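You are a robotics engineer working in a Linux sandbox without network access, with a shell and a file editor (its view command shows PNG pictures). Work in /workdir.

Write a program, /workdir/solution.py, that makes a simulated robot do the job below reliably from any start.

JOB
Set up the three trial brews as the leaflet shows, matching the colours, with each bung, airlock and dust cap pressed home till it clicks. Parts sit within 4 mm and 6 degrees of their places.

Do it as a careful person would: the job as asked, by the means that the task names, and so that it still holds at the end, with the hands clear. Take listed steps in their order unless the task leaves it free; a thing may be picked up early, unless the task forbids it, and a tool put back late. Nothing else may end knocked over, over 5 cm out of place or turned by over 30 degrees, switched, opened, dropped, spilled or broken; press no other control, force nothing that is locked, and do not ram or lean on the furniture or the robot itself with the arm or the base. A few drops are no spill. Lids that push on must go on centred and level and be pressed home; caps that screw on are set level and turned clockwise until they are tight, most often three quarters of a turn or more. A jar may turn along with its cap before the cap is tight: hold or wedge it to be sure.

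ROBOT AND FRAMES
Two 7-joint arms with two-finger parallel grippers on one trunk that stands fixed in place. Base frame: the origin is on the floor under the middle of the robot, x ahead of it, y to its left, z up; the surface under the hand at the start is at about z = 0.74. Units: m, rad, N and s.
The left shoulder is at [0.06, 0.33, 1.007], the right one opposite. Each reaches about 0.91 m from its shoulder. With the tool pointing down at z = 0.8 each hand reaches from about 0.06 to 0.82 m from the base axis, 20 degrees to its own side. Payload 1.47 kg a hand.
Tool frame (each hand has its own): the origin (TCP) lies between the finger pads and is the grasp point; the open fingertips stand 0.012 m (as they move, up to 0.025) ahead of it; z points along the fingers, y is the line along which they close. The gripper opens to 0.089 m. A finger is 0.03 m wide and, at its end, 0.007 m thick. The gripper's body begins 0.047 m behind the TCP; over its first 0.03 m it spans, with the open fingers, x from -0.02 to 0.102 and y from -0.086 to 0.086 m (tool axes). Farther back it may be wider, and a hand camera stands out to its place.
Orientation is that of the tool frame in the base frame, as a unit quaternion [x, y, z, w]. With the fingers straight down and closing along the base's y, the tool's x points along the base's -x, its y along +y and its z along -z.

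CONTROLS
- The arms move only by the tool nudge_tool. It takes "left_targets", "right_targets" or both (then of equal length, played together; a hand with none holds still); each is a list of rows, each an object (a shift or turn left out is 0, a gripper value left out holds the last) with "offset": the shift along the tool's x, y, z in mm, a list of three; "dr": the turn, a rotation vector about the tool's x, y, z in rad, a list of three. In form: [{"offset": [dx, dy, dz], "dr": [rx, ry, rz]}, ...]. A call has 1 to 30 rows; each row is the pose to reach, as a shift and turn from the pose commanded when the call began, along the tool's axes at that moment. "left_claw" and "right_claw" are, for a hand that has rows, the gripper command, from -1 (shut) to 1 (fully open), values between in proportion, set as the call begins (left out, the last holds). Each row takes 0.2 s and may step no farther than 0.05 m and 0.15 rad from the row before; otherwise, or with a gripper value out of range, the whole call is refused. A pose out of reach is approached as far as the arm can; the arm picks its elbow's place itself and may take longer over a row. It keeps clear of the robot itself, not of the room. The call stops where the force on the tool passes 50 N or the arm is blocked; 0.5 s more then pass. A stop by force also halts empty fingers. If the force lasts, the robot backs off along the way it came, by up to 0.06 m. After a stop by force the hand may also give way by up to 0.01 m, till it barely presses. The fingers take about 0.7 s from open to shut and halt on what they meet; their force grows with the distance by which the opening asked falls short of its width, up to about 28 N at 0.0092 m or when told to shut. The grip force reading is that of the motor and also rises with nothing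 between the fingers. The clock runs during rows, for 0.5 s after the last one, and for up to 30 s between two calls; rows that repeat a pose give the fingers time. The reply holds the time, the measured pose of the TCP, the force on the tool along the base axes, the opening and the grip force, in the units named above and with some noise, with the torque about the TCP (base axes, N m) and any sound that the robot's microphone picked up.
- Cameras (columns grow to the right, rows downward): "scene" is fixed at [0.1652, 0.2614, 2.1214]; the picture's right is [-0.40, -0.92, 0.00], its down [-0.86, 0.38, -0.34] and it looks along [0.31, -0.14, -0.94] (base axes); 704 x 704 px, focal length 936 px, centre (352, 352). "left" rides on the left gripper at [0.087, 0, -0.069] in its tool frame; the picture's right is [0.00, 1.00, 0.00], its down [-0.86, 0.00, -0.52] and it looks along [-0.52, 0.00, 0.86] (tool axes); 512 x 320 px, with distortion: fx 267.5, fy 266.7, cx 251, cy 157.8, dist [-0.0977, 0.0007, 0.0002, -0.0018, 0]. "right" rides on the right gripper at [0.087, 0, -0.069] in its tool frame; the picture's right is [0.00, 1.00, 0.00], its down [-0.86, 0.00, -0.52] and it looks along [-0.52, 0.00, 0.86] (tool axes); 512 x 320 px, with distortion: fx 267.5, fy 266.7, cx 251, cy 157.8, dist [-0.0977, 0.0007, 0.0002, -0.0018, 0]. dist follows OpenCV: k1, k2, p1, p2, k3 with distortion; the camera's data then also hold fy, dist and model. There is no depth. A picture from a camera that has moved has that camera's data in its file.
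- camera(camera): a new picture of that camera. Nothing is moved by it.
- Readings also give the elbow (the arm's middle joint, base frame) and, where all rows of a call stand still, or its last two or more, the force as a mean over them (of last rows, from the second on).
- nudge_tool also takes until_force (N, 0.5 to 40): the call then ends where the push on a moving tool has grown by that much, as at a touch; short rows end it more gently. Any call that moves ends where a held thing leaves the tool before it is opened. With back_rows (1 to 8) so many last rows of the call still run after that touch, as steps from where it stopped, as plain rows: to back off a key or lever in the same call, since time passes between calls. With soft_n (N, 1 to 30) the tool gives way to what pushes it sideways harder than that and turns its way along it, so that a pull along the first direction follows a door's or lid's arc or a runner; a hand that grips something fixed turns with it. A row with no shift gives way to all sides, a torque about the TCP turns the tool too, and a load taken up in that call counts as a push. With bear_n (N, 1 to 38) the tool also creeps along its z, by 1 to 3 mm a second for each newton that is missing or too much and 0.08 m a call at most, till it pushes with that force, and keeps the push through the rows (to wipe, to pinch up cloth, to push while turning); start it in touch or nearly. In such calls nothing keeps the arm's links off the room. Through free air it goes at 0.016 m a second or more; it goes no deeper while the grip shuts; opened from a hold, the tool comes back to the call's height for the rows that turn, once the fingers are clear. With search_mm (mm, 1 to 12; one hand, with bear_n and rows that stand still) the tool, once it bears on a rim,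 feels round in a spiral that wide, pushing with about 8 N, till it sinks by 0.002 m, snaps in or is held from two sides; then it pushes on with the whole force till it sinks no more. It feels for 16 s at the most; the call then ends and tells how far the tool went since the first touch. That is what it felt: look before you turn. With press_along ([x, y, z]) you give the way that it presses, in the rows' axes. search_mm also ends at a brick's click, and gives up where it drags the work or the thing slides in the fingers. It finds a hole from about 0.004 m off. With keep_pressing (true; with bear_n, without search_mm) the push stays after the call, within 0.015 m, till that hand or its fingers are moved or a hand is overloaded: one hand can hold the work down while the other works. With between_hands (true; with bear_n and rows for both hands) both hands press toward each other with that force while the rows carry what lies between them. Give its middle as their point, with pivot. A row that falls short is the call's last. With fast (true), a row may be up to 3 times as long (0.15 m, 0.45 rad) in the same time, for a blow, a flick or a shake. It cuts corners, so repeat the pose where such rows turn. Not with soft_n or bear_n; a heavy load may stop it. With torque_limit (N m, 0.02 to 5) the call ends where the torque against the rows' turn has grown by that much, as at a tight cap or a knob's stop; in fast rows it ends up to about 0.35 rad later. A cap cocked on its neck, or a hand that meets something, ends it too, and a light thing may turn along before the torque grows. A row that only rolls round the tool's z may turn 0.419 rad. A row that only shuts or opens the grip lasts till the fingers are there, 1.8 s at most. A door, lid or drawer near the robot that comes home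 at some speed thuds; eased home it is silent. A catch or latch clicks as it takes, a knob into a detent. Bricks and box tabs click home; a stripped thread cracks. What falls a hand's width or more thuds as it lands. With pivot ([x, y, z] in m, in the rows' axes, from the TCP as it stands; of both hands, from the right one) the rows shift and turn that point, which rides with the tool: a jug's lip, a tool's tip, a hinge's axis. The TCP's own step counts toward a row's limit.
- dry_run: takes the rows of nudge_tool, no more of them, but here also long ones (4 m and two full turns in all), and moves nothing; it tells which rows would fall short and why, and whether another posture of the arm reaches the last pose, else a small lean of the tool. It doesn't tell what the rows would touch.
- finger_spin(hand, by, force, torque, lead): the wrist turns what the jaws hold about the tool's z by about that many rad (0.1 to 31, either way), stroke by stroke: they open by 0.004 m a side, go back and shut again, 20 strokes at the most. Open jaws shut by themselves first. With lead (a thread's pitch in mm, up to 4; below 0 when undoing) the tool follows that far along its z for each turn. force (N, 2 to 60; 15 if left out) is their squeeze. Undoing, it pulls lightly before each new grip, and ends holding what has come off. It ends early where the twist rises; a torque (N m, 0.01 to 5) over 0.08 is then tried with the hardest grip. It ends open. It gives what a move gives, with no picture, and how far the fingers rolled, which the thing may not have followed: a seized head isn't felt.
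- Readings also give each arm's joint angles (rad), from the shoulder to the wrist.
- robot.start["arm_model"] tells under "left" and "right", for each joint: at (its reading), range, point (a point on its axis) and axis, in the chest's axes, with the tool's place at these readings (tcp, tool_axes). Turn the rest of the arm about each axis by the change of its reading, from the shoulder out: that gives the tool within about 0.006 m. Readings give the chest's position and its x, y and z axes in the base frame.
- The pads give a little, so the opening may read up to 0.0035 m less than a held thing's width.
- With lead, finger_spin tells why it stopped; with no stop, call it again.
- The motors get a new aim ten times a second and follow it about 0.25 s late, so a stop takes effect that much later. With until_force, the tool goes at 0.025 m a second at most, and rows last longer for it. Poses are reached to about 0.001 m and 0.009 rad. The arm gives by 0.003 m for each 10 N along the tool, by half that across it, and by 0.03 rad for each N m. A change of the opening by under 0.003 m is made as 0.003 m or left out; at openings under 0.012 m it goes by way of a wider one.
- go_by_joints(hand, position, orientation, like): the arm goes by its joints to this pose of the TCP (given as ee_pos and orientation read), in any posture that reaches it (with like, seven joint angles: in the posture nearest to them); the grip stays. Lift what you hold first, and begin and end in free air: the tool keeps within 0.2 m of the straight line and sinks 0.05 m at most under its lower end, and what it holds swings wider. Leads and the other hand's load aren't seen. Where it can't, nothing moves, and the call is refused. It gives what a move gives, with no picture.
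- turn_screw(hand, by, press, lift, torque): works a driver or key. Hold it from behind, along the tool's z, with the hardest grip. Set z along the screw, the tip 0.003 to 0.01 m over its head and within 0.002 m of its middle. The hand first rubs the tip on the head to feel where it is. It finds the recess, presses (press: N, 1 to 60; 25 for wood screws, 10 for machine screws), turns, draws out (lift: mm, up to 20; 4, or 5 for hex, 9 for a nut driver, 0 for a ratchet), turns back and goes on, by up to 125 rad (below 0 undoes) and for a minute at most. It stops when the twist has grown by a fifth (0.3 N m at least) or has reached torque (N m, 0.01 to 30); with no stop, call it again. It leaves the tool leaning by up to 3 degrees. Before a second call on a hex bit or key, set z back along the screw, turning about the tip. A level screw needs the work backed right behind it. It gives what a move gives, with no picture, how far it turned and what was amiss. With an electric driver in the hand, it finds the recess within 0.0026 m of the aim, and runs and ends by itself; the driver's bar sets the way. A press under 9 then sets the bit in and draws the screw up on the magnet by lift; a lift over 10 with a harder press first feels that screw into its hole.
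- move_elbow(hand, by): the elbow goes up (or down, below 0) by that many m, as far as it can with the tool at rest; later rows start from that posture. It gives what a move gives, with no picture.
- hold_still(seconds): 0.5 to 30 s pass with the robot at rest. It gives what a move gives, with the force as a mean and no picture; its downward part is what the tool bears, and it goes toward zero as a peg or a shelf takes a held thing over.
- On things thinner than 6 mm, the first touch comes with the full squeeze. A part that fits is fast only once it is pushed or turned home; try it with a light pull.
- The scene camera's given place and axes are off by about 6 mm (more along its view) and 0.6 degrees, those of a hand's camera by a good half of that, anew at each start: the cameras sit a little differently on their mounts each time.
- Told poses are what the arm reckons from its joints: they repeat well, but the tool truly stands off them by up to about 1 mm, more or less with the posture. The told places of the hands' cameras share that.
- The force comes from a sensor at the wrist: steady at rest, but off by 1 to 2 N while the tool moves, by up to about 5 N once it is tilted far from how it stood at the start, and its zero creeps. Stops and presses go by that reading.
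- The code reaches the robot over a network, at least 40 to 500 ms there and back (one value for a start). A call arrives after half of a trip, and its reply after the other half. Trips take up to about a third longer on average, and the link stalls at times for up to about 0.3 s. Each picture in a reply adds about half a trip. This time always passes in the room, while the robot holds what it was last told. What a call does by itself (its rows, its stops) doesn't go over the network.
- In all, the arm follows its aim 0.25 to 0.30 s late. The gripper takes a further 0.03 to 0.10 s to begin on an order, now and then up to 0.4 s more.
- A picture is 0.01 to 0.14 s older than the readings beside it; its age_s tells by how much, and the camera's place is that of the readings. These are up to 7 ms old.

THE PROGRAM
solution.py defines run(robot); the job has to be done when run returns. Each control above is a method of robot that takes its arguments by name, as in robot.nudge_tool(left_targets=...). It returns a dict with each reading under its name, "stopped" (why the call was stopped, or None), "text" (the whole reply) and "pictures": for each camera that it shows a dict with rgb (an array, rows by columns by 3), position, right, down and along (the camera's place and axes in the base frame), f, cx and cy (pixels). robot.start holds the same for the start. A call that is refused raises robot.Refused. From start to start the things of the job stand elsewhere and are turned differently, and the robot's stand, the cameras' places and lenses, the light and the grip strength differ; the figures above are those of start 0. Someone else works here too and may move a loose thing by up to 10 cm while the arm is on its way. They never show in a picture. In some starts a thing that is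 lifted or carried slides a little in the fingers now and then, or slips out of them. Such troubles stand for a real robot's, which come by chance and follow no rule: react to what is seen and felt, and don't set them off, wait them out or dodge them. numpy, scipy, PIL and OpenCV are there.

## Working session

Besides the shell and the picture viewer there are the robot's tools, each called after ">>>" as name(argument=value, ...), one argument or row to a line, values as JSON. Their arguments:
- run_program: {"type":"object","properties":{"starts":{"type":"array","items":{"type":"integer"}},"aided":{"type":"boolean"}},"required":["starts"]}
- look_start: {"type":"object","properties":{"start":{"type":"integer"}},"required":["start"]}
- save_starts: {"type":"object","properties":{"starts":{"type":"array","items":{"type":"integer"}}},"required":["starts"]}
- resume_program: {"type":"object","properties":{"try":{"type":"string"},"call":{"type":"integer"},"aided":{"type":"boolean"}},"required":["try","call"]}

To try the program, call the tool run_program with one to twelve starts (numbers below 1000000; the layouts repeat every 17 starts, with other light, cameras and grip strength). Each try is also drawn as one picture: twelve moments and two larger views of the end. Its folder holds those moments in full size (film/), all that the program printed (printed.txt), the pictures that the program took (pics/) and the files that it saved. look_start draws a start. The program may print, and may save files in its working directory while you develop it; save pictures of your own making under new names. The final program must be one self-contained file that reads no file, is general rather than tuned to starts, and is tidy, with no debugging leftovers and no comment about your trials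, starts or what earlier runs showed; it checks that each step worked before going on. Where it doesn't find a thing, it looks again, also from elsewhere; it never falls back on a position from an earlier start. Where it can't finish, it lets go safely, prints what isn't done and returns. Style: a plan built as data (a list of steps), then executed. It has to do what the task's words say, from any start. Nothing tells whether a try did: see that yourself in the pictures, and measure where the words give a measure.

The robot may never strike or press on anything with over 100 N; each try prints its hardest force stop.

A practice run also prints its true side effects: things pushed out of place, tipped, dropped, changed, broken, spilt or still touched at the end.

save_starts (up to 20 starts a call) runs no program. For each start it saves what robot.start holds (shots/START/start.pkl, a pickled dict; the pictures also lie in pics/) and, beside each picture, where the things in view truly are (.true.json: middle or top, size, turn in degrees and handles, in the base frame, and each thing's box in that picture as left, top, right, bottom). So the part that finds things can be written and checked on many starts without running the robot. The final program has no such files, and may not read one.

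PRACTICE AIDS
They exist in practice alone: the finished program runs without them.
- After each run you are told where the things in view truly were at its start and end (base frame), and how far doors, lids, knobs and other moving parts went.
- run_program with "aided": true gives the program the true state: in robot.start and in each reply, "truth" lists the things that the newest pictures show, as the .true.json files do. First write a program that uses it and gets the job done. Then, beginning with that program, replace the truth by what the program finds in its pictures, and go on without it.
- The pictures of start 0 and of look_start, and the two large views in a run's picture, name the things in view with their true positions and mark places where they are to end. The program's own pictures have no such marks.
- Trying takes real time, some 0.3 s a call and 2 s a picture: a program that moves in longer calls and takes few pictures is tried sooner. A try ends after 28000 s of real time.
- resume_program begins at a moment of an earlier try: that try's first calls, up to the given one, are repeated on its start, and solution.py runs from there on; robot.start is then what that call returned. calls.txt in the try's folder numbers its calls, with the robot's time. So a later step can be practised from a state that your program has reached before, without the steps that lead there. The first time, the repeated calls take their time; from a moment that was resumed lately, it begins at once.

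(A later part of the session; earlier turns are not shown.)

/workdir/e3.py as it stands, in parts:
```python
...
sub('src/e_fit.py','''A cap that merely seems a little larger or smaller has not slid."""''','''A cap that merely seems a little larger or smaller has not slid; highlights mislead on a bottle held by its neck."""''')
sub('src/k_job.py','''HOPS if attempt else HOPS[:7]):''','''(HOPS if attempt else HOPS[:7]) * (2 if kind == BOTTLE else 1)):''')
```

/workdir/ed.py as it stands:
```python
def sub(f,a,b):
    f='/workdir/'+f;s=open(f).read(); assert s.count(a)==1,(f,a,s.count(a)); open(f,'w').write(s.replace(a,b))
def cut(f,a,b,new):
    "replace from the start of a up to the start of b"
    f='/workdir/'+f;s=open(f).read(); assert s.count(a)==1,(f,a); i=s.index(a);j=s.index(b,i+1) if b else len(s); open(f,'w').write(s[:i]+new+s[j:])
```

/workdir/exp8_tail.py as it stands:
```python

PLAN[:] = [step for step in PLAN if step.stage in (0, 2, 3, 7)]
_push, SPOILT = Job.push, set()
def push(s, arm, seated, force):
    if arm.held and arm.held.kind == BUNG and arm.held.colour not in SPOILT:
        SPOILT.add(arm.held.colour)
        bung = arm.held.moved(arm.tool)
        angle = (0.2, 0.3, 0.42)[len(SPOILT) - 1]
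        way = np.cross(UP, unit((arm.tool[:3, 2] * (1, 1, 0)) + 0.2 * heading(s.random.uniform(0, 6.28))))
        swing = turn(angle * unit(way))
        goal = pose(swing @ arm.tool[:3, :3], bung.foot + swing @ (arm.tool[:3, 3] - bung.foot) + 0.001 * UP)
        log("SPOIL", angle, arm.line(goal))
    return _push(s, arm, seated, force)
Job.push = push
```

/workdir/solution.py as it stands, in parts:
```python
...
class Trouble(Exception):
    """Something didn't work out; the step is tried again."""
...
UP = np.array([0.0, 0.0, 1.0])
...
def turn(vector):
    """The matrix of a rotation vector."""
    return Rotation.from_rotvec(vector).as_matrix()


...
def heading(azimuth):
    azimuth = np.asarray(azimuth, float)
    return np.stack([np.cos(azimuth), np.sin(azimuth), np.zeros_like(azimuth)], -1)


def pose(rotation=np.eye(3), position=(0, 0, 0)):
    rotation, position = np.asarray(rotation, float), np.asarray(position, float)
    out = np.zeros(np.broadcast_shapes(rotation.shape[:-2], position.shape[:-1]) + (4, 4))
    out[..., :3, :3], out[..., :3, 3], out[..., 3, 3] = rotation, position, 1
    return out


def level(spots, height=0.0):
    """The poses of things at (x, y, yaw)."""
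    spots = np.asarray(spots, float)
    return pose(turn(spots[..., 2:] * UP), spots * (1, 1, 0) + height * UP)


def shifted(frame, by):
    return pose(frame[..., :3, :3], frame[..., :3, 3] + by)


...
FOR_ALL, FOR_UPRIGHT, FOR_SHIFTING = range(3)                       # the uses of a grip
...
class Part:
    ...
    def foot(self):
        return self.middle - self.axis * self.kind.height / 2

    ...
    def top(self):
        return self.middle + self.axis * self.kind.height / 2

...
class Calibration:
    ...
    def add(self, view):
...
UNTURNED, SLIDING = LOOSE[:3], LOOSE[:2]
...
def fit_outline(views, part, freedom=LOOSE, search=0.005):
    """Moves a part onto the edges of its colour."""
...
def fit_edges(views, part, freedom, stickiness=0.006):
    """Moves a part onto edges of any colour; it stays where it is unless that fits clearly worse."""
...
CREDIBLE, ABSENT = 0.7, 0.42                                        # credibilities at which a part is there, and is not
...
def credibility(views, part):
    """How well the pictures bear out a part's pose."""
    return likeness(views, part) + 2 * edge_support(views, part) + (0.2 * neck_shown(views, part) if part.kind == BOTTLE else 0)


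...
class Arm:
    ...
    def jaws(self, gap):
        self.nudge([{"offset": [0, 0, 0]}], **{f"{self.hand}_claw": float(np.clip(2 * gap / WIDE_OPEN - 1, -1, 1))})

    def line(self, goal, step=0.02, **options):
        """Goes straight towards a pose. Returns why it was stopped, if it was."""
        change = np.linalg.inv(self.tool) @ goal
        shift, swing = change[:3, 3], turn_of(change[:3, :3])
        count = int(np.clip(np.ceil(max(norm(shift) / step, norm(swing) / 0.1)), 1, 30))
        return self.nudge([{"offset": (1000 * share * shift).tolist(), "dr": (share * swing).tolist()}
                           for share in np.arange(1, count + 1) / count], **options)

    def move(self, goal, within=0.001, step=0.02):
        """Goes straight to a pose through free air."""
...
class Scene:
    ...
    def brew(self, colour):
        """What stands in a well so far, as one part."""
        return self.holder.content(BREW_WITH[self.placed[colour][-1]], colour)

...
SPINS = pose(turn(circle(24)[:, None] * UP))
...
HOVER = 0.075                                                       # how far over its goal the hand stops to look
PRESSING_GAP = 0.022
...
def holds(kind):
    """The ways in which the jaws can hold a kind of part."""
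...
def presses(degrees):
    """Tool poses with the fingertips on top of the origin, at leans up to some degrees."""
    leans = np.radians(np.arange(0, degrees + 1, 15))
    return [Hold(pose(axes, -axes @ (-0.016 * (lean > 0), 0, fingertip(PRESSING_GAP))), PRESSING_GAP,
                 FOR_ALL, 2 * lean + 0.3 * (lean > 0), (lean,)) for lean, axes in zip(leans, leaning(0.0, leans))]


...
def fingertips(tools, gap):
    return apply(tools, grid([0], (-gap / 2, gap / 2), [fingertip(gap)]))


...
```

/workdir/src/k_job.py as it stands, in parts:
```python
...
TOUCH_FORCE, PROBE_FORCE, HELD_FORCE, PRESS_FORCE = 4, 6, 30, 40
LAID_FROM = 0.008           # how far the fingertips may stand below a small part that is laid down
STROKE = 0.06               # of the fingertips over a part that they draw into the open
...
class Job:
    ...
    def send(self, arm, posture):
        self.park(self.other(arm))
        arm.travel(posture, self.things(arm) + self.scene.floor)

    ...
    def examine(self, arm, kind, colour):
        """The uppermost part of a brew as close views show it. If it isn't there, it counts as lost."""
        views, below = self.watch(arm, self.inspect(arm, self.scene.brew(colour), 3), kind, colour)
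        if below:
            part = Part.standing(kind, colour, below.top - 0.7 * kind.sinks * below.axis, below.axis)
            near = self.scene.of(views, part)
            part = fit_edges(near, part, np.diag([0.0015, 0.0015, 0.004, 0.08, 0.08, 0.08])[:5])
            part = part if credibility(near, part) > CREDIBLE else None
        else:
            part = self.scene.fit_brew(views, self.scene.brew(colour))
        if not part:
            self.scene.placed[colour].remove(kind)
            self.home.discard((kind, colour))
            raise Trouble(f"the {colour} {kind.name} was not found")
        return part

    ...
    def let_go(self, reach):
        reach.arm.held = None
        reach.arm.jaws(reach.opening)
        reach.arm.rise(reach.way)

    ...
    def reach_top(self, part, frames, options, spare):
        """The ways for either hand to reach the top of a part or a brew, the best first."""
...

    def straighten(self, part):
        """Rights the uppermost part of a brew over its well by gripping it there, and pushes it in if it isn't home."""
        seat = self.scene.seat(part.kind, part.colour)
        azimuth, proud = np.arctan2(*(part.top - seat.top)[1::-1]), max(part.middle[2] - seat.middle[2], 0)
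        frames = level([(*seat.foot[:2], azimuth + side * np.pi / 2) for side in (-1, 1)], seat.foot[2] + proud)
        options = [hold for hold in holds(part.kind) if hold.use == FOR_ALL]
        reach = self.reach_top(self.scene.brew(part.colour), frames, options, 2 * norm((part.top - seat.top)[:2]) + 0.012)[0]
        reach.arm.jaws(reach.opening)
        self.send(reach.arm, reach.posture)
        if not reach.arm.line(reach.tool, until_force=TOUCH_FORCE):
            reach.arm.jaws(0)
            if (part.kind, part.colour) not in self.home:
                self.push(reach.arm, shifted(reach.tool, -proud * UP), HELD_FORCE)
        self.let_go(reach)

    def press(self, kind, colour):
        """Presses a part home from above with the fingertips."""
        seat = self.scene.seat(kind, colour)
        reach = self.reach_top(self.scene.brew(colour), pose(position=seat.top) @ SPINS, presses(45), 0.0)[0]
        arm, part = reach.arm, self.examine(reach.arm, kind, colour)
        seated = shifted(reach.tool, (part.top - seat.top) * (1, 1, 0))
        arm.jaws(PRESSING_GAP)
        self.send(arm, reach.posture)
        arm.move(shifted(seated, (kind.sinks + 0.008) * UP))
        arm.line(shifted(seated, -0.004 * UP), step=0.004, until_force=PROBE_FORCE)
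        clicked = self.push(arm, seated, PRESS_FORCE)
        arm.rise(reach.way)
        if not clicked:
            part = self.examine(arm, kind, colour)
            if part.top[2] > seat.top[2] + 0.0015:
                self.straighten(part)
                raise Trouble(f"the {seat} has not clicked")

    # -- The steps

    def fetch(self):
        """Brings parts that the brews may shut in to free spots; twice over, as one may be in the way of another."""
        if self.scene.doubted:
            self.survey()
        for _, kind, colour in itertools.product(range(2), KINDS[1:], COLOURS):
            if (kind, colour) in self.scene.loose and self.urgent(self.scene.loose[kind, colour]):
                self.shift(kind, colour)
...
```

```bash
cd /workdir && cat src/j_plan.py && sed -n 1,121p src/a_geom.py
```

```text
# ----------------------------------------------------------------------------------------------
# Planning how to take, set down and see a part
# ----------------------------------------------------------------------------------------------
SPINS = pose(turn(circle(24)[:, None] * UP))
OPENINGS = ((0.016, 0.0), (0.008, 0.7))                             # wider than the part, and the cost of that
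TOUCHING = 0.0015                                                   # the least room for the hand
HOVER = 0.075                                                       # how far over its goal the hand stops to look
PRESSING_GAP = 0.022


@dataclass(eq=False)
class Hold:
    tool: np.ndarray        # in the part's frame
    width: float
    use: int
    cost: float
    family: tuple           # holds that differ only by a shift


@dataclass(eq=False)
class Reach:
    """A tool pose, and how an arm gets there: from a posture, straight along a way."""
    arm: Arm
    tool: np.ndarray
    way: np.ndarray         # from the goal back to where it begins
    posture: np.ndarray
    opening: float
    cost: float
    hold: Hold = None


def contact(tools, grip):
    """For tool poses round a part's axis: how long a line the pads touch of a cylinder, and the height of its middle."""
    low, high, radius, _ = grip
    heights = np.arange(low + 0.0005, high, 0.001)
    points = apply(np.linalg.inv(tools), grid((-0.004, 0.004), [0], heights))
    depth = fingertip(2 * radius) - points[..., 2]
    touched = ((np.abs(points[..., 0]) < 0.016) & (depth > 0) & (depth < 0.034)).reshape(len(tools), 2, -1).all(1)
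    return 0.001 * touched.sum(1), touched @ heights / np.maximum(touched.sum(1), 1)


@lru_cache
def holds(kind):
    """The ways in which the jaws can hold a kind of part."""
    found, below = [], Part.standing(BELOW[kind], "", (kind.sinks - BELOW[kind].height) * UP)
    whole = Part.standing(kind, "", np.zeros(3))
    for grip, degrees, side, aside in itertools.product(kind.grips, range(0, 181, 15), (1, -1), np.arange(-0.012, 0.013, 0.004)):
        low, high, radius, use = grip
        axes = leaning(0.0, np.radians(degrees), side)
        tools = pose(axes, grid([aside], [0], np.arange(low - 0.02, high + 0.02, (high - low) / 12)) - axes[:, 2] * (fingertip(2 * radius) - 0.015))
        length, middle = contact(tools, grip)
        cost = (1.5 * (1 - np.minimum(length / min(high - low, 0.024), 1)) + 15 * np.abs(middle - (low + high) / 2)
                + 20 * abs(aside) + 0.5 * (degrees / 90) ** 2 + 0.2 * (side < 0))
        possible = (length > 0.0055) & (hand_room([whole], tools, 2 * radius + 0.008, 0.01) > TOUCHING)
        seats = possible & (hand_room([below], tools, 2 * radius, 0.01) > TOUCHING) & (degrees <= 90) & (use != FOR_SHIFTING)
        for chosen, own_use in ((seats, use), (possible & (use != FOR_UPRIGHT) & ~seats.any(), FOR_SHIFTING)):
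            found += [Hold(tools[i], 2 * radius, own_use, cost[i], (low, degrees, side)) for i in np.flatnonzero(chosen)]
    if kind.height < WIDE_OPEN - 0.01:
        for side, aside, depth in itertools.product((1, -1), (-0.008, 0, 0.008), (0.006, 0.011)):
            axes = np.array([[0, 0, 1], [side, 0, 0], [0, side, 0]])
            tool = pose(axes, whole.middle - axes @ (aside, 0, fingertip(kind.height) - depth))
            found.append(Hold(tool, kind.height, FOR_SHIFTING, 1.2 + 30 * abs(aside) - 30 * depth, ("ends", side)))
    return found


def presses(degrees):
    """Tool poses with the fingertips on top of the origin, at leans up to some degrees."""
    leans = np.radians(np.arange(0, degrees + 1, 15))
    return [Hold(pose(axes, -axes @ (-0.016 * (lean > 0), 0, fingertip(PRESSING_GAP))), PRESSING_GAP,
                 FOR_ALL, 2 * lean + 0.3 * (lean > 0), (lean,)) for lean, axes in zip(leans, leaning(0.0, leans))]


def rate(arm, tools, ways, costs, groups, width, opening, things, floor, close):
    """Adds to the costs of tool poses, and gives the postures at the start of their ways.

    The hand keeps well clear of the things, and just clear of the floor and what is close to it on purpose.
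    Costs turn infinite where a pose can't be reached, or where its group has better ones."""
    postures = np.zeros((len(tools), 7))

    def judge(test, kept=len(tools)):
        order = np.lexsort((costs, groups))
        costs[order[np.arange(len(order)) - np.searchsorted(groups[order], groups[order]) >= kept]] = np.inf
        alive = np.flatnonzero(np.isfinite(costs))
        if len(alive):
            costs[alive] += test(alive)

    def penalty(room, ample):
        return np.where(room > TOUCHING, ramp(room, ample, TOUCHING) ** 2, np.inf)

    def reachable(alive):
        there, strain = arm.kinematics.solve(tools[alive], 2)
        postures[alive], reached = arm.kinematics.follow(shifted(tools[alive], ways[alive]), there, 6)
        room = np.minimum(*(clearance(things + floor, *arm.links(ends)[1:]) for ends in (there, postures[alive])))
        return np.where(reached, strain + arm.kinematics.strain(postures[alive]) / 2, np.inf) + penalty(room, 0.04)

    def along_way(alive):
        poses = [shifted(tools[alive], share * ways[alive]) for share in (0, 0.2, 0.5, 1)]
        return (2 * penalty(np.min([hand_room(things, at, opening, 0.012) for at in poses], 0), 0.012)
                + penalty(np.min([hand_room(floor + close, at, opening, 0.004) for at in poses], 0), 0.0035))

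    judge(lambda alive: np.where((tools[alive, 2, 2] < 0.24) & (np.abs(tools[alive, 2, 1]) < 0.55), 2 * np.abs(tools[alive, 2, 1]), np.inf))
    judge(lambda alive: penalty(hand_room(floor, tools[alive], width, 0.004, tips_only=True), 0.0035))
    judge(lambda alive: 0.5 * penalty(hand_room(things, tools[alive], opening, 0.008, tips_only=True), 0.008), kept=40)
    judge(along_way, kept=4)
    judge(reachable, kept=2)
    return postures


def fingertips(tools, gap):
    return apply(tools, grid([0], (-gap / 2, gap / 2), [fingertip(gap)]))


def reaches(arm, frames, options, things, floor, close, openings=OPENINGS, shunned=()):
    """The best way to reach each of some holds on a part that may be at any of some frames, the best first.

    The fingertips keep off the shunned places if they can."""
    best = {}
    for width, (spare, extra) in itertools.product({hold.width for hold in options}, openings):
        own = [hold for hold in options if hold.width == width]
        if min((reach.cost for reach in best.values()), default=np.inf) < extra + 0.5 and extra:
            continue
        tools = (frames @ np.array([hold.tool for hold in own])[:, None]).reshape(-1, 4, 4)
        across = tools[:, :3, 1]
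        ways, opening = HOVER * unit(UP - across * across[:, 2:]), min(width + spare, WIDE_OPEN)
        families = np.unique([str(hold.family) for hold in own], return_inverse=True)[1]
        groups = (families[:, None] * len(frames) + np.arange(len(frames))).ravel()
        costs = np.repeat([hold.cost + extra for hold in own], len(frames))
        for place in shunned:
            costs += 1.5 * ramp(norm(fingertips(tools, width) - place), 0.025, 0.005).sum(1)
        postures = rate(arm, tools, ways, costs, groups, width, opening, things, floor, close)
        costs += 0.1 * norm(postures - arm.posture)
        for i in np.flatnonzero(np.isfinite(costs)):
            hold = own[i // len(frames)]
            if hold not in best or costs[i] < best[hold].cost:
                best[hold] = Reach(arm, tools[i], ways[i], postures[i], opening, costs[i], hold)
    return sorted(best.values(), key=lambda reach: reach.cost)


def best_of_families(found, count=2):
    chosen = []
    for reach in found:
        if sum(other.hold.family == reach.hold.family for other in chosen) < count:
            chosen.append(reach)
    return chosen


def viewpoints(arm, points, things, blockers, like=None):
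    """Postures from which the camera has some points in plain sight, with their costs and the directions of sight.

    Those are best in which the tool is turned like a given pose: the camera then errs as it does on the held part."""
    if arm.held and arm.held.kind.liquid:
        axis = arm.tool[:3, :3] @ arm.held.axis
        axes = SPINS[:, :3, :3] @ turn(unit(np.cross(axis, UP)) * angle_between(axis, UP)) @ arm.tool[:3, :3]
    else:
        axes = leaning(*grid(circle(12), np.radians((-20, 0, 25, 50, 70))).T)
    middle, eye = points.mean(0), arm.camera.on_tool[:3, 3]
    distance = 0.17 + min(norm(points - middle).max(), 0.07)
    spots = np.array([(0.5, 0.36), (0.25, 0.36), (0.75, 0.36), (0.5, 0.2)])
    sights = arm.camera.sight(spots * arm.camera.shape[::-1]) @ arm.camera.on_tool[:3, :3].T
    targets = np.vstack([eye + far * sights for far in distance + np.array((0, 0.06, 0.12))])
    tools = pose(axes[:, None], middle - np.einsum("aij,tj->ati", axes, targets)).reshape(-1, 4, 4)
    slant = angle_between(middle - apply(tools, eye), -UP)
    costs = 3 * (slant - 0.7) ** 2 + np.where(slant > 1.1, np.inf, 0)
    if like is not None:
        across = unit(like[:3, 1] * (1, 1, 0))
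        shifts = grid(np.arange(-3, 4) * 0.03, np.arange(-3, 4) * 0.04, np.arange(-2, 3) * 0.035)
        tools = np.concatenate([tools, shifted(like, shifts @ np.array([across, np.cross(UP, across), UP]))])
        costs = np.r_[costs + 3, 4 * norm(shifts)]
    view, eyes = arm.view(), apply(tools, eye)
    view = masked(view, [arm.held.moved(view.tool)] if arm.held else [])
    seen = sample(cv2.erode(view.open, np.ones((15, 15)), borderValue=0), view.project(apply(view.tool @ np.linalg.inv(tools), points)))
    usable = np.flatnonzero(np.isfinite(costs) & (seen.mean(1) > 0.4))
    if not len(usable):
        return np.zeros((0, 7)), np.zeros(0), np.zeros((0, 3))
    lines = points[:, None] + (eyes[usable, None, None] - points[:, None]) * np.linspace(0.1, 0.7, 7)[:, None]
    seen = seen[usable] * (clearance(blockers, lines, enough=0.004) > 0.002)
    postures, strain = arm.kinematics.solve(tools[usable], 2)
    rays = middle - eyes[usable]
    costs = costs[usable] + strain + 8 * (norm(rays) - distance) + 5 * (1 - seen.mean(1))
    usable = np.flatnonzero(costs < 10)
    usable = usable[arm.room(postures[usable], things)[1] > 0.02] if len(usable) else usable
    return postures[usable], costs[usable], unit(rays[usable])
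import contextlib
import copy
import itertools
from dataclasses import dataclass, replace
from functools import lru_cache

import cv2
import numpy as np
from scipy import ndimage
from scipy.sparse.csgraph import dijkstra
from scipy.spatial import cKDTree
from scipy.spatial.distance import cdist
from scipy.spatial.transform import Rotation


class Trouble(Exception):
    """Something didn't work out; the step is tried again."""


class NoWay(Trouble):
    """A move can't be made; nothing has happened."""


FAULTS = (Trouble, ValueError, LookupError, cv2.error)              # the others come of pictures that give nothing to fit


# ----------------------------------------------------------------------------------------------
# Geometry
# ----------------------------------------------------------------------------------------------
UP = np.array([0.0, 0.0, 1.0])


def norm(v):
    return np.sqrt(np.einsum("...i,...i", v, v))


def unit(v):
    v = np.asarray(v, float)
    return v / np.maximum(norm(v), 1e-12)[..., None]


def turn(vector):
    """The matrix of a rotation vector."""
    return Rotation.from_rotvec(vector).as_matrix()


def turn_of(matrix):
    """The rotation vector of a matrix."""
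    return Rotation.from_matrix(matrix).as_rotvec()


def angle_between(a, b):
    return np.arccos(np.clip(np.sum(unit(a) * unit(b), -1), -1, 1))


def heading(azimuth):
    azimuth = np.asarray(azimuth, float)
    return np.stack([np.cos(azimuth), np.sin(azimuth), np.zeros_like(azimuth)], -1)


def pose(rotation=np.eye(3), position=(0, 0, 0)):
    rotation, position = np.asarray(rotation, float), np.asarray(position, float)
    out = np.zeros(np.broadcast_shapes(rotation.shape[:-2], position.shape[:-1]) + (4, 4))
    out[..., :3, :3], out[..., :3, 3], out[..., 3, 3] = rotation, position, 1
    return out


def level(spots, height=0.0):
    """The poses of things at (x, y, yaw)."""
    spots = np.asarray(spots, float)
    return pose(turn(spots[..., 2:] * UP), spots * (1, 1, 0) + height * UP)


def shifted(frame, by):
    return pose(frame[..., :3, :3], frame[..., :3, 3] + by)


def apply(frame, points):
    """Points given in a frame (or in each of many frames), in the frame's parent."""
    if np.ndim(points) == 1:
        return frame[..., :3, :3] @ points + frame[..., :3, 3]
    return points @ np.swapaxes(frame[..., :3, :3], -1, -2) + frame[..., None, :3, 3]


def blend(start, end, share):
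    """The pose part of the way along the straight line from one pose to another."""
    swing = turn_of(start[:3, :3].T @ end[:3, :3])
    return pose(start[:3, :3] @ turn(swing * share), start[:3, 3] + share * (end[:3, 3] - start[:3, 3]))


def grid(*ranges):
    """All combinations of the values in some ranges, as rows."""
    return np.stack(np.meshgrid(*ranges, indexing="ij"), -1).reshape(-1, len(ranges))


def circle(count):
    return np.arange(count) * 2 * np.pi / count


def ramp(values, zero, one):
    return np.clip((values - zero) / (one - zero), 0, 1)


def frame_along(axis):
    """A rotation whose z is the axis; its x is level."""
    axis = unit(axis)
    side = np.cross(UP, axis) if abs(axis[2]) < 0.9999 else np.cross([0.0, 1.0, 0.0], axis)
    side = unit(side)
    return np.stack([side, np.cross(axis, side), axis], -1)


def leaning(azimuth, lean, side=1):
    """Tool axes that point down but lean towards an azimuth, with the jaws closing level.

    The camera is on the upper side for side 1 and on the lower side for side -1."""
    azimuth, lean, side = np.broadcast_arrays(azimuth, lean, side)
    z = heading(azimuth) * np.sin(lean)[..., None] - UP * np.cos(lean)[..., None]
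    y = -heading(azimuth + np.pi / 2) * side[..., None]
    return np.stack([np.cross(y, z), y, z], -1)
```

```bash
cd /workdir && python3 - <<'EOF'
from ed import sub, cut
f='src/k_job.py'
sub(f,'''            part = fit_edges(near, part, np.diag([0.0015, 0.0015, 0.004, 0.08, 0.08, 0.08])[:5])
            part = part if credibility(near, part) > CREDIBLE else None
''','''            rocking = np.c_[np.eye(3)[:2] * 0.35 * kind.height, np.eye(3)[:2]]
            cocked = fit_outline(near, part, np.vstack([0.05 * SLIDING, 0.15 * UNTURNED[2:], 0.3 * rocking]))
            fits = [fit_edges(near, start, np.diag([0.0015, 0.0015, rise, 0.08, 0.08, 0.08])[:5])
                    for start, rise in ((part, 0.004), (cocked, 0.001))]
            scores = [credibility(near, fit) - penalty for fit, penalty in zip(fits, (0, 0.04))]
            part = fits[np.argmax(scores)] if max(scores) > CREDIBLE else None
''')
cut(f,'    def straighten(self, part):','    # -- The steps','''    def straighten(self, part):
        """Grips the uppermost part of a brew as it leans, rights it over its well, and pushes it in if it isn't home."""
        key, azimuth = (part.kind, part.colour), np.arctan2(part.axis[1], part.axis[0])
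        seat, swing = self.scene.seat(*key), turn(min(part.lean, 0.5) * heading(azimuth + np.pi / 2))
        proud = max(part.middle[2] - seat.middle[2], 0)
        leant = pose(swing, part.middle - swing @ (seat.middle + proud * UP))
        frames = leant @ level([(*seat.foot[:2], azimuth + side * np.pi / 2) for side in (-1, 1)], seat.foot[2] + proud)
        options = [hold for hold in holds(part.kind) if hold.use == FOR_ALL]
        reach = self.reach_top(self.scene.brew(part.colour), frames, options, 0.016)[0]
        arm, righted = reach.arm, np.linalg.inv(leant) @ reach.tool
        arm.jaws(reach.opening)
        self.send(arm, reach.posture)
        if not arm.line(reach.tool, until_force=TOUCH_FORCE):
            arm.jaws(0)
            arm.line(righted, step=0.002)
            reach.way = HOVER * UP
            if key not in self.home and self.push(arm, shifted(righted, -proud * UP), HELD_FORCE):
                self.home.add(key)
        self.let_go(reach)

    def press(self, kind, colour):
        """Presses a part home from above with the fingertips. One that is cocked is righted."""
        seat = self.scene.seat(kind, colour)
        reach = self.reach_top(self.scene.brew(colour), pose(position=seat.top) @ SPINS, presses(45), 0.0)[0]
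        arm, part = reach.arm, self.examine(reach.arm, kind, colour)
        if part.lean < COCKED:
            seated = shifted(reach.tool, (part.top - seat.top) * (1, 1, 0))
            arm.jaws(PRESSING_GAP)
            self.send(arm, reach.posture)
            arm.move(shifted(seated, (kind.sinks + 0.008) * UP))
            arm.line(shifted(seated, -0.004 * UP), step=0.004, until_force=PROBE_FORCE)
            clicked = self.push(arm, seated, PRESS_FORCE)
            arm.rise(reach.way)
            if clicked:
                return
            part = self.examine(arm, kind, colour)
        if part.top[2] > seat.top[2] + 0.0015 or part.lean > 0.1:
            self.straighten(part)
            if (kind, colour) not in self.home:
                raise Trouble(f"the {seat} has not clicked")

''')
sub(f,'''LAID_FROM = 0.008 ''','''COCKED = 0.3                # the lean from which a part in its seat is righted before it is pressed
LAID_FROM = 0.008 ''')
EOF
sed -i 's/(0.2, 0.3, 0.42)/(0.35, 0.42, 0.5)/' exp8_tail.py
python3 build.py dev && cat exp8_tail.py >> solution.py; cat exp5_tail.py
```

```text
2368 lines

def knock(job):
    for colour, az in zip(COLOURS, (0, 1, 2)):
        with contextlib.suppress(Trouble):
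            seat = job.scene.seat(CAP, colour)
            reach = job.reach_top(colour, seat.frame @ SPINS, [h for h in holds(CAP) if h.use == FOR_ALL and h.family[1] == 0], 0.02)
            arm = reach.arm; arm.jaws(reach.opening); job.send(arm, reach.posture); arm.move(reach.tool)
            arm.line(shifted(reach.tool, reach.tool[:3, 1] * (0.03 + 0.006 * az)), step=0.004, until_force=6)
            arm.rise(reach.way)
            log("KNOCKED", colour)
PLAN.append(Step(5.5, "knock", knock))
PLAN.sort(key=lambda s: s.stage)
```

>>> run_program(
  starts=[5,15,9,12],
  aided=true,
)

```text
start 5: the program ran to its end; ended at 1457 s after 1202 calls; force stops 0; side effects: none; picture: runs/049_start5/film.png
truly, at the start (base frame, m): bottle holder middle [0.617, -0.102, 0.76], turned 103.0 degrees; trial bottle middle [0.599, 0.279, 0.817], turned 8.0 degrees; trial bottle middle [0.578, 0.115, 0.817], turned -165.0 degrees; trial bottle middle [0.473, 0.238, 0.817], turned 174.0 degrees; bored bung middle [0.473, -0.487, 0.764], turned -119.0 degrees; airlock middle [0.723, -0.335, 0.755], turned -3.0 degrees; dust cap middle [0.571, -0.395, 0.756], turned -91.0 degrees; bored bung middle [0.468, -0.313, 0.764], turned 36.0 degrees; airlock middle [0.651, -0.397, 0.788], turned -91.0 degrees; dust cap middle [0.538, -0.483, 0.756], turned -134.0 degrees; bored bung middle [0.514, -0.378, 0.764], turned 149.0 degrees; airlock middle [0.646, -0.538, 0.755], turned -84.0 degrees; dust cap middle [0.575, -0.291, 0.756], turned 97.0 degrees; bottle board middle [0.545, 0.191, 0.745], turned -97.0 degrees; airlock board middle [0.576, -0.395, 0.756], turned -91.0 degrees
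truly, at the end (base frame, m): bottle holder middle [0.618, -0.101, 0.76], turned 103.0 degrees; trial bottle middle [0.637, -0.189, 0.821], turned 4.0 degrees; trial bottle middle [0.618, -0.102, 0.821], turned 150.0 degrees; trial bottle middle [0.599, -0.013, 0.821], turned 177.0 degrees; bored bung middle [0.639, -0.188, 0.897], turned -38.0 degrees; airlock middle [0.723, -0.335, 0.755], turned -3.0 degrees; dust cap middle [0.571, -0.395, 0.756], turned -91.0 degrees; bored bung middle [0.618, -0.102, 0.889], turned 68.0 degrees; airlock middle [0.651, -0.397, 0.788], turned -91.0 degrees; dust cap middle [0.538, -0.483, 0.756], turned -134.0 degrees; bored bung middle [0.599, -0.013, 0.889], turned -152.0 degrees; airlock middle [0.433, -0.237, 0.755], turned -90.0 degrees; dust cap middle [0.575, -0.291, 0.756], turned 97.0 degrees
Setback in trying to seat the red bung: the red bung slipped out of the fingers
Setback in trying to seat the red bung: the red bung is no longer where it was
Setback in trying to seat the red bung: the red bung is no longer where it was
Setback in trying to seat the red bung: the red bung is no longer where it was
Setback in trying to seat the red bung: there is no way to reach the red bung
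Setback in trying to seat the red bung: the red bung is no longer where it was
Setback in trying to seat the red bung: the red bung is not seen clearly
Setback in trying to seat the red bung: there is no way to reach the red bung
Not done: seat the red bung; there is no way to reach the red bung

start 15: the program ran to its end; ended at 597 s after 500 calls; force stops 0; side effects: none; picture: runs/049_start15/film.png
truly, at the start (base frame, m): bottle holder middle [0.587, 0.041, 0.76], turned 173.0 degrees; trial bottle middle [0.6, 0.258, 0.817], turned -90.0 degrees; trial bottle middle [0.526, 0.181, 0.817], turned -25.0 degrees; trial bottle middle [0.477, 0.3, 0.817], turned 180.0 degrees; bored bung middle [0.467, -0.341, 0.764], turned 115.0 degrees; airlock middle [0.688, -0.102, 0.754], turned -93.0 degrees; dust cap middle [0.535, -0.314, 0.756], turned 79.0 degrees; bored bung middle [0.465, -0.194, 0.764], turned 21.0 degrees; airlock middle [0.459, -0.259, 0.765], turned 22.0 degrees; dust cap middle [0.488, -0.409, 0.754], turned -177.0 degrees; bored bung middle [0.555, -0.379, 0.764], turned 3.0 degrees; airlock middle [0.721, -0.401, 0.755], turned 178.0 degrees; dust cap middle [0.566, -0.247, 0.756], turned 36.0 degrees; bottle board middle [0.534, 0.267, 0.745], turned -116.0 degrees; airlock board middle [0.555, -0.298, 0.756], turned -94.0 degrees
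truly, at the end (base frame, m): bottle holder middle [0.587, 0.041, 0.76], turned 173.0 degrees; trial bottle middle [0.677, 0.029, 0.821], turned -89.0 degrees; trial bottle middle [0.588, 0.041, 0.821], turned -26.0 degrees; trial bottle middle [0.499, 0.052, 0.821], turned 139.0 degrees; bored bung middle [0.677, 0.029, 0.889], turned 91.0 degrees; airlock middle [0.688, -0.102, 0.754], turned -93.0 degrees; dust cap middle [0.535, -0.314, 0.756], turned 79.0 degrees; bored bung middle [0.588, 0.041, 0.889], turned 7.0 degrees; airlock middle [0.463, -0.26, 0.764], turned -25.0 degrees; dust cap middle [0.488, -0.409, 0.754], turned -177.0 degrees; bored bung middle [0.499, 0.052, 0.889], turned 19.0 degrees; airlock middle [0.721, -0.401, 0.755], turned 178.0 degrees; dust cap middle [0.566, -0.247, 0.756], turned 36.0 degrees
Setback in trying to seat the blue bung: the blue bung has not clicked

start 9: the program ran to its end; ended at 1259 s after 1041 calls; force stops 1, the hardest at 50 N; side effects: brew red bung on the floor; picture: runs/049_start9/film.png
truly, at the start (base frame, m): bottle holder middle [0.65, -0.061, 0.76], turned -159.0 degrees; trial bottle middle [0.72, 0.212, 0.817], turned 35.0 degrees; trial bottle middle [0.582, 0.129, 0.817], turned 17.0 degrees; trial bottle middle [0.628, 0.291, 0.817], turned 166.0 degrees; bored bung middle [0.613, -0.347, 0.764], turned 51.0 degrees; airlock middle [0.819, -0.268, 0.755], turned 1.0 degrees; dust cap middle [0.672, -0.36, 0.756], turned -90.0 degrees; bored bung middle [0.574, -0.274, 0.764], turned -157.0 degrees; airlock middle [0.609, -0.45, 0.765], turned -4.0 degrees; dust cap middle [0.673, -0.449, 0.756], turned -110.0 degrees; bored bung middle [0.557, -0.409, 0.754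], turned 91.0 degrees; airlock middle [0.816, -0.429, 0.755], turned -1.0 degrees; dust cap middle [0.654, -0.258, 0.756], turned -76.0 degrees; bottle board middle [0.681, 0.196, 0.745], turned -107.0 degrees; airlock board middle [0.677, -0.36, 0.756], turned -90.0 degrees
truly, at the end (base frame, m): bottle holder middle [0.65, -0.06, 0.76], turned -159.0 degrees; trial bottle middle [0.458, 0.203, 0.769], turned 26.0 degrees; trial bottle middle [0.649, -0.059, 0.821], turned 16.0 degrees; trial bottle middle [0.566, -0.091, 0.821], turned 121.0 degrees; airlock middle [0.819, -0.268, 0.755], turned 1.0 degrees; dust cap middle [0.672, -0.36, 0.756], turned -90.0 degrees; bored bung middle [0.649, -0.059, 0.889], turned -100.0 degrees; airlock middle [0.613, -0.451, 0.764], turned -11.0 degrees; dust cap middle [0.673, -0.449, 0.756], turned -110.0 degrees; bored bung middle [0.566, -0.091, 0.889], turned 116.0 degrees; airlock middle [0.816, -0.429, 0.755], turned -1.0 degrees; dust cap middle [0.654, -0.258, 0.756], turned -76.0 degrees
Setback in trying to seat the red bung: the arm was stopped (stopped (right hand): the force on the tool passed its limit at 50 N (the readings are from after the stop); the commanded pose is now the measured one)
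Setback in trying to seat the red bung: the red bung is no longer where it was
Setback in trying to seat the red bung: the fingers missed the red bung
Setback in trying to seat the red bung: the fingers missed the red bung
Setback in trying to seat the red bung: the red bung is no longer where it was
Setback in trying to seat the red bung: the red bung is no longer where it was
Setback in trying to seat the red bung: the place of the red bung is not seen
Setback in trying to seat the red bung: the place of the red bung is not seen
Not done: seat the red bung; the place of the red bung is not seen

start 12: the program ran to its end; ended at 646 s after 543 calls; force stops 0; side effects: none; picture: runs/049_start12/film.png
truly, at the start (base frame, m): bottle holder middle [0.434, 0.002, 0.76], turned -161.0 degrees; trial bottle middle [0.611, 0.381, 0.817], turned -14.0 degrees; trial bottle middle [0.488, 0.244, 0.817], turned 25.0 degrees; trial bottle middle [0.353, 0.414, 0.769], turned -90.0 degrees; bored bung middle [0.476, -0.395, 0.755], turned 18.0 degrees; airlock middle [0.68, -0.027, 0.755], turned 89.0 degrees; dust cap middle [0.597, -0.265, 0.756], turned -168.0 degrees; bored bung middle [0.473, -0.168, 0.764], turned -137.0 degrees; airlock middle [0.495, -0.315, 0.765], turned 14.0 degrees; dust cap middle [0.573, -0.332, 0.756], turned -90.0 degrees; bored bung middle [0.477, -0.261, 0.764], turned -108.0 degrees; airlock middle [0.651, -0.368, 0.787], turned -130.0 degrees; dust cap middle [0.573, -0.188, 0.756], turned -90.0 degrees; airlock board middle [0.578, -0.26, 0.756], turned -90.0 degrees; trial brew leaflet middle [0.827, -0.249, 0.873], turned -92.0 degrees; bottle board middle [0.568, 0.34, 0.745], turned -90.0 degrees
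truly, at the end (base frame, m): bottle holder middle [0.433, 0.005, 0.76], turned -162.0 degrees; trial bottle middle [0.519, 0.034, 0.821], turned -61.0 degrees; trial bottle middle [0.433, 0.005, 0.821], turned 9.0 degrees; trial bottle middle [0.347, -0.023, 0.821], turned 130.0 degrees; bored bung middle [0.519, 0.034, 0.889], turned -153.0 degrees; airlock middle [0.68, -0.027, 0.755], turned 89.0 degrees; dust cap middle [0.597, -0.265, 0.756], turned -168.0 degrees; bored bung middle [0.433, 0.005, 0.889], turned -120.0 degrees; airlock middle [0.494, -0.311, 0.764], turned 118.0 degrees; dust cap middle [0.573, -0.332, 0.756], turned -90.0 degrees; bored bung middle [0.347, -0.023, 0.89], turned -48.0 degrees; airlock middle [0.686, -0.46, 0.754], turned -170.0 degrees; dust cap middle [0.573, -0.188, 0.756], turned -90.0 degrees
```

```bash
cd /workdir; for s in 5 9; do echo == $s; awk '/SPOIL/{c++} c>=1' runs/049_start$s/log.txt | grep -v "replan\|solve\|take gap\|probe\|recover" | cut -c1-200 | head -60; done
```

```text
== 5
 267   330  SPOIL 0.35 
 277   338  ! stopped in row 1 (right hand): the held thing left the tool; the commanded pose is now the measured one 
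 277   338  TROUBLE in push : the red bung slipped out of the fingers
 278   339 survey 
 359   428 = survey missing [] cam [[0.8, 4.0, -5.2, -7.2, 4.9, -2.8], [0.8, 3.3, 2.7, -1.8, -3.0, -1.9]]
 359   428 place red bung
 379   470  TROUBLE in prepare : the red bung is no longer where it was
 379   470 survey 
 457   555 = survey missing [] cam [[0.8, 4.1, -5.3, -7.1, 5.0, -2.9], [1.0, 3.0, 2.4, -2.0, -3.0, -1.9]]
 457   555 place yellow bung
 475   594  = prepare yellow bung at [0.47, -0.313, 0.764] lean 0.0 az 0 | ERR [1.9, 0.4, 0.0] tilt 0 cred 1.49  -0.6 r fam(0.014, 0, 1) c0.3(h0.2) lean0 az0 op46
 486   606  = look_past yellow bung at [0.471, -0.313, 0.839] lean 1.2 az -35 | ERR [1.7, -0.6, 0.5] tilt 0 in hand [-0.2, 0.7, 27.1] [ 0.022 -0.    -1.   ] gap 0.0248
 490   610  = look_past yellow bung at [0.58, -0.161, 0.895] lean 2.3 az 177 | ERR [2.0, -0.2, 1.8] tilt 1 in hand [-0.2, 0.7, 26.6] [-0.016 -0.    -1.   ] gap 0.0248
 494   614  = look_past yellow bung at [0.58, -0.041, 0.931] lean 2.4 az 178 | ERR [1.3, -0.4, 1.6] tilt 1 in hand [-0.2, 0.7, 26.6] [-0.017 -0.    -1.   ] gap 0.0248
 494   614  = fit_brew yellow bottle at [0.619, -0.102, 0.822] lean 0.7 az -154 | ERR [1.5, 0.5, 0.8] tilt 0 cred 1.07
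 498   622  SPOIL 0.42 
 507   629  = push off [1.7, -12.5, 1.6] F [2.7, 1.2, 5.9] clicked False
 509   630  = look_past yellow bung at [0.616, -0.105, 0.896] lean 23.5 az -85 | ERR [-1.4, 0.9, -0.6] tilt 24 in hand [-2.9, 0.4, 23.7] [-0.053 -0.    -0.999] gap 0.0295
 511   633 press yellow bung
 511   633  = reach_top ['r fam(0.0,) c0.1(h0.0) lean0 az0 op22', 'r fam(0.262,) c0.9(h0.8) lean15 az30 op22', 'l fam(0.262,) c1.2(h0.8) lean15 az-45 op22']
 524   647  = fit_brew yellow bottle at [0.619, -0.102, 0.822] lean 0.4 az -95 | ERR [2.3, 0.0, 0.6] tilt 0 cred 1.04
 524   647  = examine yellow bung at [0.619, -0.105, 0.899] lean 23.7 az -95 | ERR [2.2, 0.7, 2.1] tilt 23
 524   647  straighten yellow bung at [0.619, -0.105, 0.899] lean 23.7 az -95 | ERR [2.2, 0.7, 2.1] tilt 23
 524   647   = reach_top ['r fam(0.014, 0, 1) c1.3(h0.2) lean24 az85 op46', 'r fam(0.014, 0, 1) c1.4(h0.3) lean24 az85 op46', 'r fam(0.014, 0, -1) c1.5(h0.4) lean24 az85 op46']
 540   668   !  snap
 541   669   = push off [0.7, -0.2, -0.1] F [1.4, -0.6, 8.0] clicked True
 543   672 place blue bung
 557   686  = prepare blue bung at [0.516, -0.378, 0.764] lean 0.0 az 0 | ERR [1.6, 0.2, 0.0] tilt 0 cred 1.55  -0.5 r fam(0.014, 0, 1) c0.3(h0.2) lean0 az0 op46
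 572   701  = look_past blue bung at [0.516, -0.378, 0.839] lean 1.2 az -49 | ERR [1.7, 0.1, 0.3] tilt 0 in hand [0.9, 0.4, 27.4] [ 0.014  0.    -1.   ] gap 0.0252
 577   706  = look_past blue bung at [0.561, -0.025, 0.929] lean 0.2 az 14 | ERR [1.3, -0.3, 0.7] tilt 1 in hand [0.8, 0.4, 27.4] [ 0.013  0.    -1.   ] gap 0.0252
 581   710  = look_past blue bung at [0.538, 0.063, 0.894] lean 0.1 az -76 | ERR [1.2, 0.3, 1.1] tilt 1 in hand [0.7, 0.4, 27.3] [ 0.013  0.    -1.   ] gap 0.0252
 581   710  = fit_brew blue bottle at [0.599, -0.013, 0.822] lean 0.5 az -108 | ERR [0.5, 0.5, 0.9] tilt 0 cred 0.85
 586   717  SPOIL 0.5 
 597   726  = push off [7.9, 5.8, -4.5] F [-0.1, -0.2, 7.6] clicked False
 599   727  = look_past blue bung at [0.603, -0.011, 0.897] lean 35.0 az 28 | ERR [4.4, 0.7, 2.9] tilt 9 in hand [1.2, 0.7, 16.3] [ 0.338  0.    -0.941] gap 0.0304
 603   731 press blue bung
 603   731  = reach_top ['r fam(0.0,) c0.1(h0.0) lean0 az0 op22', 'l fam(0.0,) c0.3(h0.0) lean0 az0 op22', 'l fam(0.262,) c1.0(h0.8) lean15 az-30 op22']
 619   747  = fit_brew blue bottle at [0.6, -0.013, 0.822] lean 0.1 az -94 | ERR [1.5, 0.0, 0.5] tilt 0 cred 0.90
 619   747  = examine blue bung at [0.6, -0.012, 0.896] lean 8.8 az 63 | ERR [1.3, -0.0, 1.6] tilt 9
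 634   763  !  snap
 635   765  ! stopped in row 1 (right hand): the held thing left the tool; the commanded pose is now the measured one 
 635   765  = push off [-1.0, -1.2, 2.4] F [1.1, -0.2, 1.5] clicked True
 636   766 place red bung
 654   788  TROUBLE in prepare : the red bung is no longer where it was
 654   788 survey 
 755   901 = survey missing [] cam [[0.6, 4.2, -5.8, -6.6, 5.1, -3.1], [0.7, 2.4, 2.2, -2.6, -3.5, -1.5]]
 755   901 place red bung
 791   956  TROUBLE in prepare : the red bung is no longer where it was
 791   956 survey 
 879  1056 = survey missing [] cam [[0.5, 4.1, -6.0, -6.8, 5.2, -3.1], [0.7, 2.4, 2.2, -2.6, -3.5, -1.5]]
 879  1056 place red bung
 920  1116  = prepare red bung at [0.542, -0.731, 0.761] lean 78.3 az 128 | ERR [69.5, -244.3, -3.4] tilt 0 cred 0.78  inf None
 920  1116  make_room red bung
 920  1116   draw_out red bung at [0.542, -0.731, 0.761] lean 78.3 az 128 | ERR [69.5, -244.3, -3.4] tilt 0
 922  1120    TROUBLE in reach_top : there is no way to reach the red bung
 922  1120 place red bung
 941  1141  TROUBLE in prepare : the red bung is no longer where it was
 941  1141 survey 
1026  1238 = survey missing [] cam [[0.5, 4.0, -6.0, -7.0, 5.2, -3.1], [0.6, 2.3, 2.1, -2.6, -3.5, -1.5]]
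1026  1238 place red bung
== 9
 263   335  SPOIL 0.35 
 276   346  ! stopped in row 1 (right hand): the arm was blocked; the commanded pose is now the measured one 
 277   347  = push off [14.6, 2.9, -3.1] F [-0.8, -0.8, 3.3] clicked False
 279   348  = look_past red bung at [0.737, -0.026, 0.899] lean 26.7 az 12 | ERR [-1.0, 0.6, 1.9] tilt 19 in hand [-1.4, 0.8, 13.9] [ 0.624  0.    -0.781] gap 0.0308
 283   354  = look_past red bung at [0.679, 0.068, 0.936] lean 13.7 az 0 | ERR [-1.3, 0.0, 1.6] tilt 7 in hand [-1.4, 0.7, 14.0] [ 0.624  0.    -0.782] gap 0.0308
 288   360  = look_past red bung at [0.642, -0.044, 0.954] lean 58.4 az -90 | ERR [-2.1, 0.7, 1.6] tilt 51 in hand [-1.4, 0.6, 13.9] [ 0.624  0.    -0.782] gap 0.0308
 295   367  = look_past red bung at [0.62, 0.043, 0.859] lean 31.2 az 150 | ERR [-2.4, 0.9, 1.8] tilt 38 in hand [-1.4, 0.6, 13.9] [ 0.623  0.    -0.782] gap 0.0308
 295   367  = fit_brew red bottle at [0.732, -0.026, 0.822] lean 0.4 az 166 | ERR [-1.8, 2.6, 0.5] tilt 0 cred 1.25
 332   403  = push off [0.5, -1.8, 12.7] F [1.0, -1.5, 6.7] clicked False
 334   404  = look_past red bung at [0.732, -0.028, 0.902] lean 0.9 az 26 | ERR [-1.1, 0.2, 1.7] tilt 6 in hand [-1.4, 0.6, 13.9] [ 0.623  0.    -0.782] gap 0.0308
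 338   409  = look_past red bung at [0.694, 0.004, 0.929] lean 0.2 az 178 | ERR [-1.2, 0.0, 2.1] tilt 7 in hand [-1.4, 0.5, 13.9] [ 0.623  0.    -0.782] gap 0.0308
 341   414  ! stopped (right hand): the force on the tool passed its limit at 50 N (the readings are from after the stop); the commanded pose is now the measured one 
 341   414  TROUBLE in travel : the arm was stopped (stopped (right hand): the force on the tool passed its limit at 50 N (the readings are from after the stop); the commanded pose is now the measured
 341   414  set_aside 
 352   427   !  thud, thud, thud, thud
 352   427 place red bung
 396   477  = prepare red bung at [0.477, 0.206, 0.764] lean 88.7 az 98 | ERR [29.2, -54.3, -77.5] tilt 14 cred 0.71  0.3 l fam(0.014, 75, 1) c1.0(h0.8) lean14 az-82 op46
 404   485  TROUBLE in take : the red bung is no longer where it was
 404   485 place yellow bung
 423   510  = prepare yellow bung at [0.572, -0.273, 0.764] lean 0.0 az 0 | ERR [-1.7, 1.4, 0.0] tilt 0 cred 1.62  -0.2 r fam(0.014, 0, 1) c0.4(h0.2) lean0 az0 op46
 436   524  = look_past yellow bung at [0.571, -0.273, 0.839] lean 1.2 az -68 | ERR [-2.1, 1.9, -0.2] tilt 0 in hand [0.7, 0.3, 27.7] [ 0.02 -0.   -1.  ] gap 0.0253
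 441   530  = look_past yellow bung at [0.609, -0.058, 0.929] lean 0.1 az -119 | ERR [-1.4, 0.5, 0.2] tilt 2 in hand [0.7, 0.3, 27.7] [ 0.021 -0.    -1.   ] gap 0.0253
 445   535  = look_past yellow bung at [0.649, -0.147, 0.894] lean 0.1 az -112 | ERR [-1.9, 0.9, -0.9] tilt 2 in hand [0.8, 0.2, 27.8] [ 0.021 -0.    -1.   ] gap 0.0253
 445   535  = fit_brew yellow bottle at [0.648, -0.059, 0.822] lean 0.2 az -134 | ERR [-2.2, 1.4, 0.5] tilt 0 cred 1.17
 451   544  SPOIL 0.42 
 462   553  = push off [-9.3, 10.0, -3.5] F [1.2, -2.7, 9.4] clicked False
 464   554  = look_past yellow bung at [0.645, -0.054, 0.897] lean 24.6 az 132 | ERR [-1.5, 0.8, -0.4] tilt 26 in hand [3.2, 0.1, 19.5] [-0.018  0.    -1.   ] gap 0.03
 466   558 press yellow bung
 466   558  = reach_top ['r fam(0.0,) c0.3(h0.0) lean0 az0 op22', 'r fam(0.262,) c0.9(h0.8) lean15 az0 op22', 'l fam(0.262,) c1.2(h0.8) lean15 az-30 op22']
 480   572  = fit_brew yellow bottle at [0.648, -0.059, 0.821] lean 0.2 az -164 | ERR [-1.7, 1.4, 0.5] tilt 0 cred 1.14
 480   572  = examine yellow bung at [0.646, -0.056, 0.898] lean 23.3 az 138 | ERR [-1.3, 0.9, 0.5] tilt 25
 480   572  straighten yellow bung at [0.646, -0.056, 0.898] lean 23.3 az 138 | ERR [-1.3, 0.9, 0.5] tilt 25
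 480   572   = reach_top ['l fam(0.014, 0, 1) c1.3(h0.2) lean23 az-42 op46', 'r fam(0.014, 0, 1) c1.3(h0.2) lean23 az-42 op46', 'l fam(0.014, 0, 1) c1.4(h0.3) lean23 az-42 op46']
 500   598   !  snap
 501   599   = push off [-0.7, 0.1, -0.7] F [5.3, -3.6, 13.7] clicked True
 505   605 place blue bung
 525   631  = prepare blue bung at [0.555, -0.408, 0.754] lean 0.0 az 0 | ERR [-1.7, 1.0, 0.0] tilt 0 cred 1.75  -0.4 r fam(0.014, 0, 1) c0.4(h0.2) lean0 az0 op46
 539   646  = look_past blue bung at [0.556, -0.407, 0.829] lean 1.5 az 34 | ERR [-1.7, 0.5, -0.5] tilt 0 in hand [0.8, 0.0, 26.9] [ 0.027 -0.    -1.   ] gap 0.0249
 543   650  = look_past blue bung at [0.579, -0.161, 0.893] lean 0.1 az 130 | ERR [-1.3, 0.2, 0.3] tilt 1 in hand [0.7, 0.1, 26.9] [ 0.028 -0.    -1.   ] gap 0.0249
 547   654  = look_past blue bung at [0.501, -0.027, 0.893] lean 0.1 az 94 | ERR [-1.1, 0.5, -0.7] tilt 1 in hand [0.7, 0.1, 26.9] [ 0.029 -0.    -1.   ] gap 0.0249
 547   654  = fit_brew blue bottle at [0.565, -0.091, 0.822] lean 0.2 az 11 | ERR [-1.7, 0.5, 0.5] tilt 0 cred 1.22
 552   662  SPOIL 0.5 
 561   670  = push off [-15.4, -5.0, 3.1] F [2.3, 0.8, 8.6] clicked False
 563   671  = look_past blue bung at [0.562, -0.092, 0.896] lean 28.5 az -162 | ERR [-1.3, 0.4, -0.7] tilt 30 in hand [0.9, 0.1, 26.7] [-0.005  0.    -1.   ] gap 0.0296
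 565   674 press blue bung
 565   674  = reach_top ['r fam(0.0,) c0.1(h0.0) lean0 az0 op22', 'l fam(0.0,) c0.6(h0.0) lean0 az0 op22', 'r fam(0.262,) c0.9(h0.8) lean15 az30 op22']
 581   690  = fit_brew blue bottle at [0.565, -0.089, 0.822] lean 0.3 az 12 | ERR [-2.2, 1.7, 0.5] tilt 0 cred 1.10
 581   690  = examine blue bung at [0.561, -0.091, 0.898] lean 29.0 az -161 | ERR [-1.8, 1.2, 0.7] tilt 30
 581   690  straighten blue bung at [0.561, -0.091, 0.898] lean 29.0 az -161 | ERR [-1.8, 1.2, 0.7] tilt 30
 581   690   = reach_top ['r fam(0.014, 0, 1) c1.5(h0.2) lean29 az19 op46', 'r fam(0.014, 0, 1) c1.6(h0.3) lean29 az19 op46', 'l fam(0.014, 15, 1) c1.6(h0.5) lean32 az-10 op46']
 594   707   !  snap
 595   708   = push off [1.5, 0.6, -3.2] F [1.3, 0.9, 7.0] clicked True
 597   711 place red bung
 616   737  = prepare red bung at [0.461, 0.193, 0.763] lean 32.8 az -24 | ERR [13.4, -66.5, -79.0] tilt 14 cred 0.73  0.4 l fam(0.014, 30, 1) c1.2(h0.8) lean8 az92 op46
 628   751  ! stopped in row 1 (left hand): the held thing left the tool; the commanded pose is now the measured one 
 631   754  TROUBLE in take : the fingers missed the red bung
 631   754 place red bung
 644   771  = prepare red bung at [0.473, 0.189, 0.763] lean 107.7 az 99 | ERR [24.6, -71.4, -78.5] tilt 14 cred 0.71  1.1 l fam(0.014, 90, -1) c1.5(h1.0) lean18 az-81 op46
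 659   787  TROUBLE in take : the fingers missed the red bung
 659   787 place red bung
```

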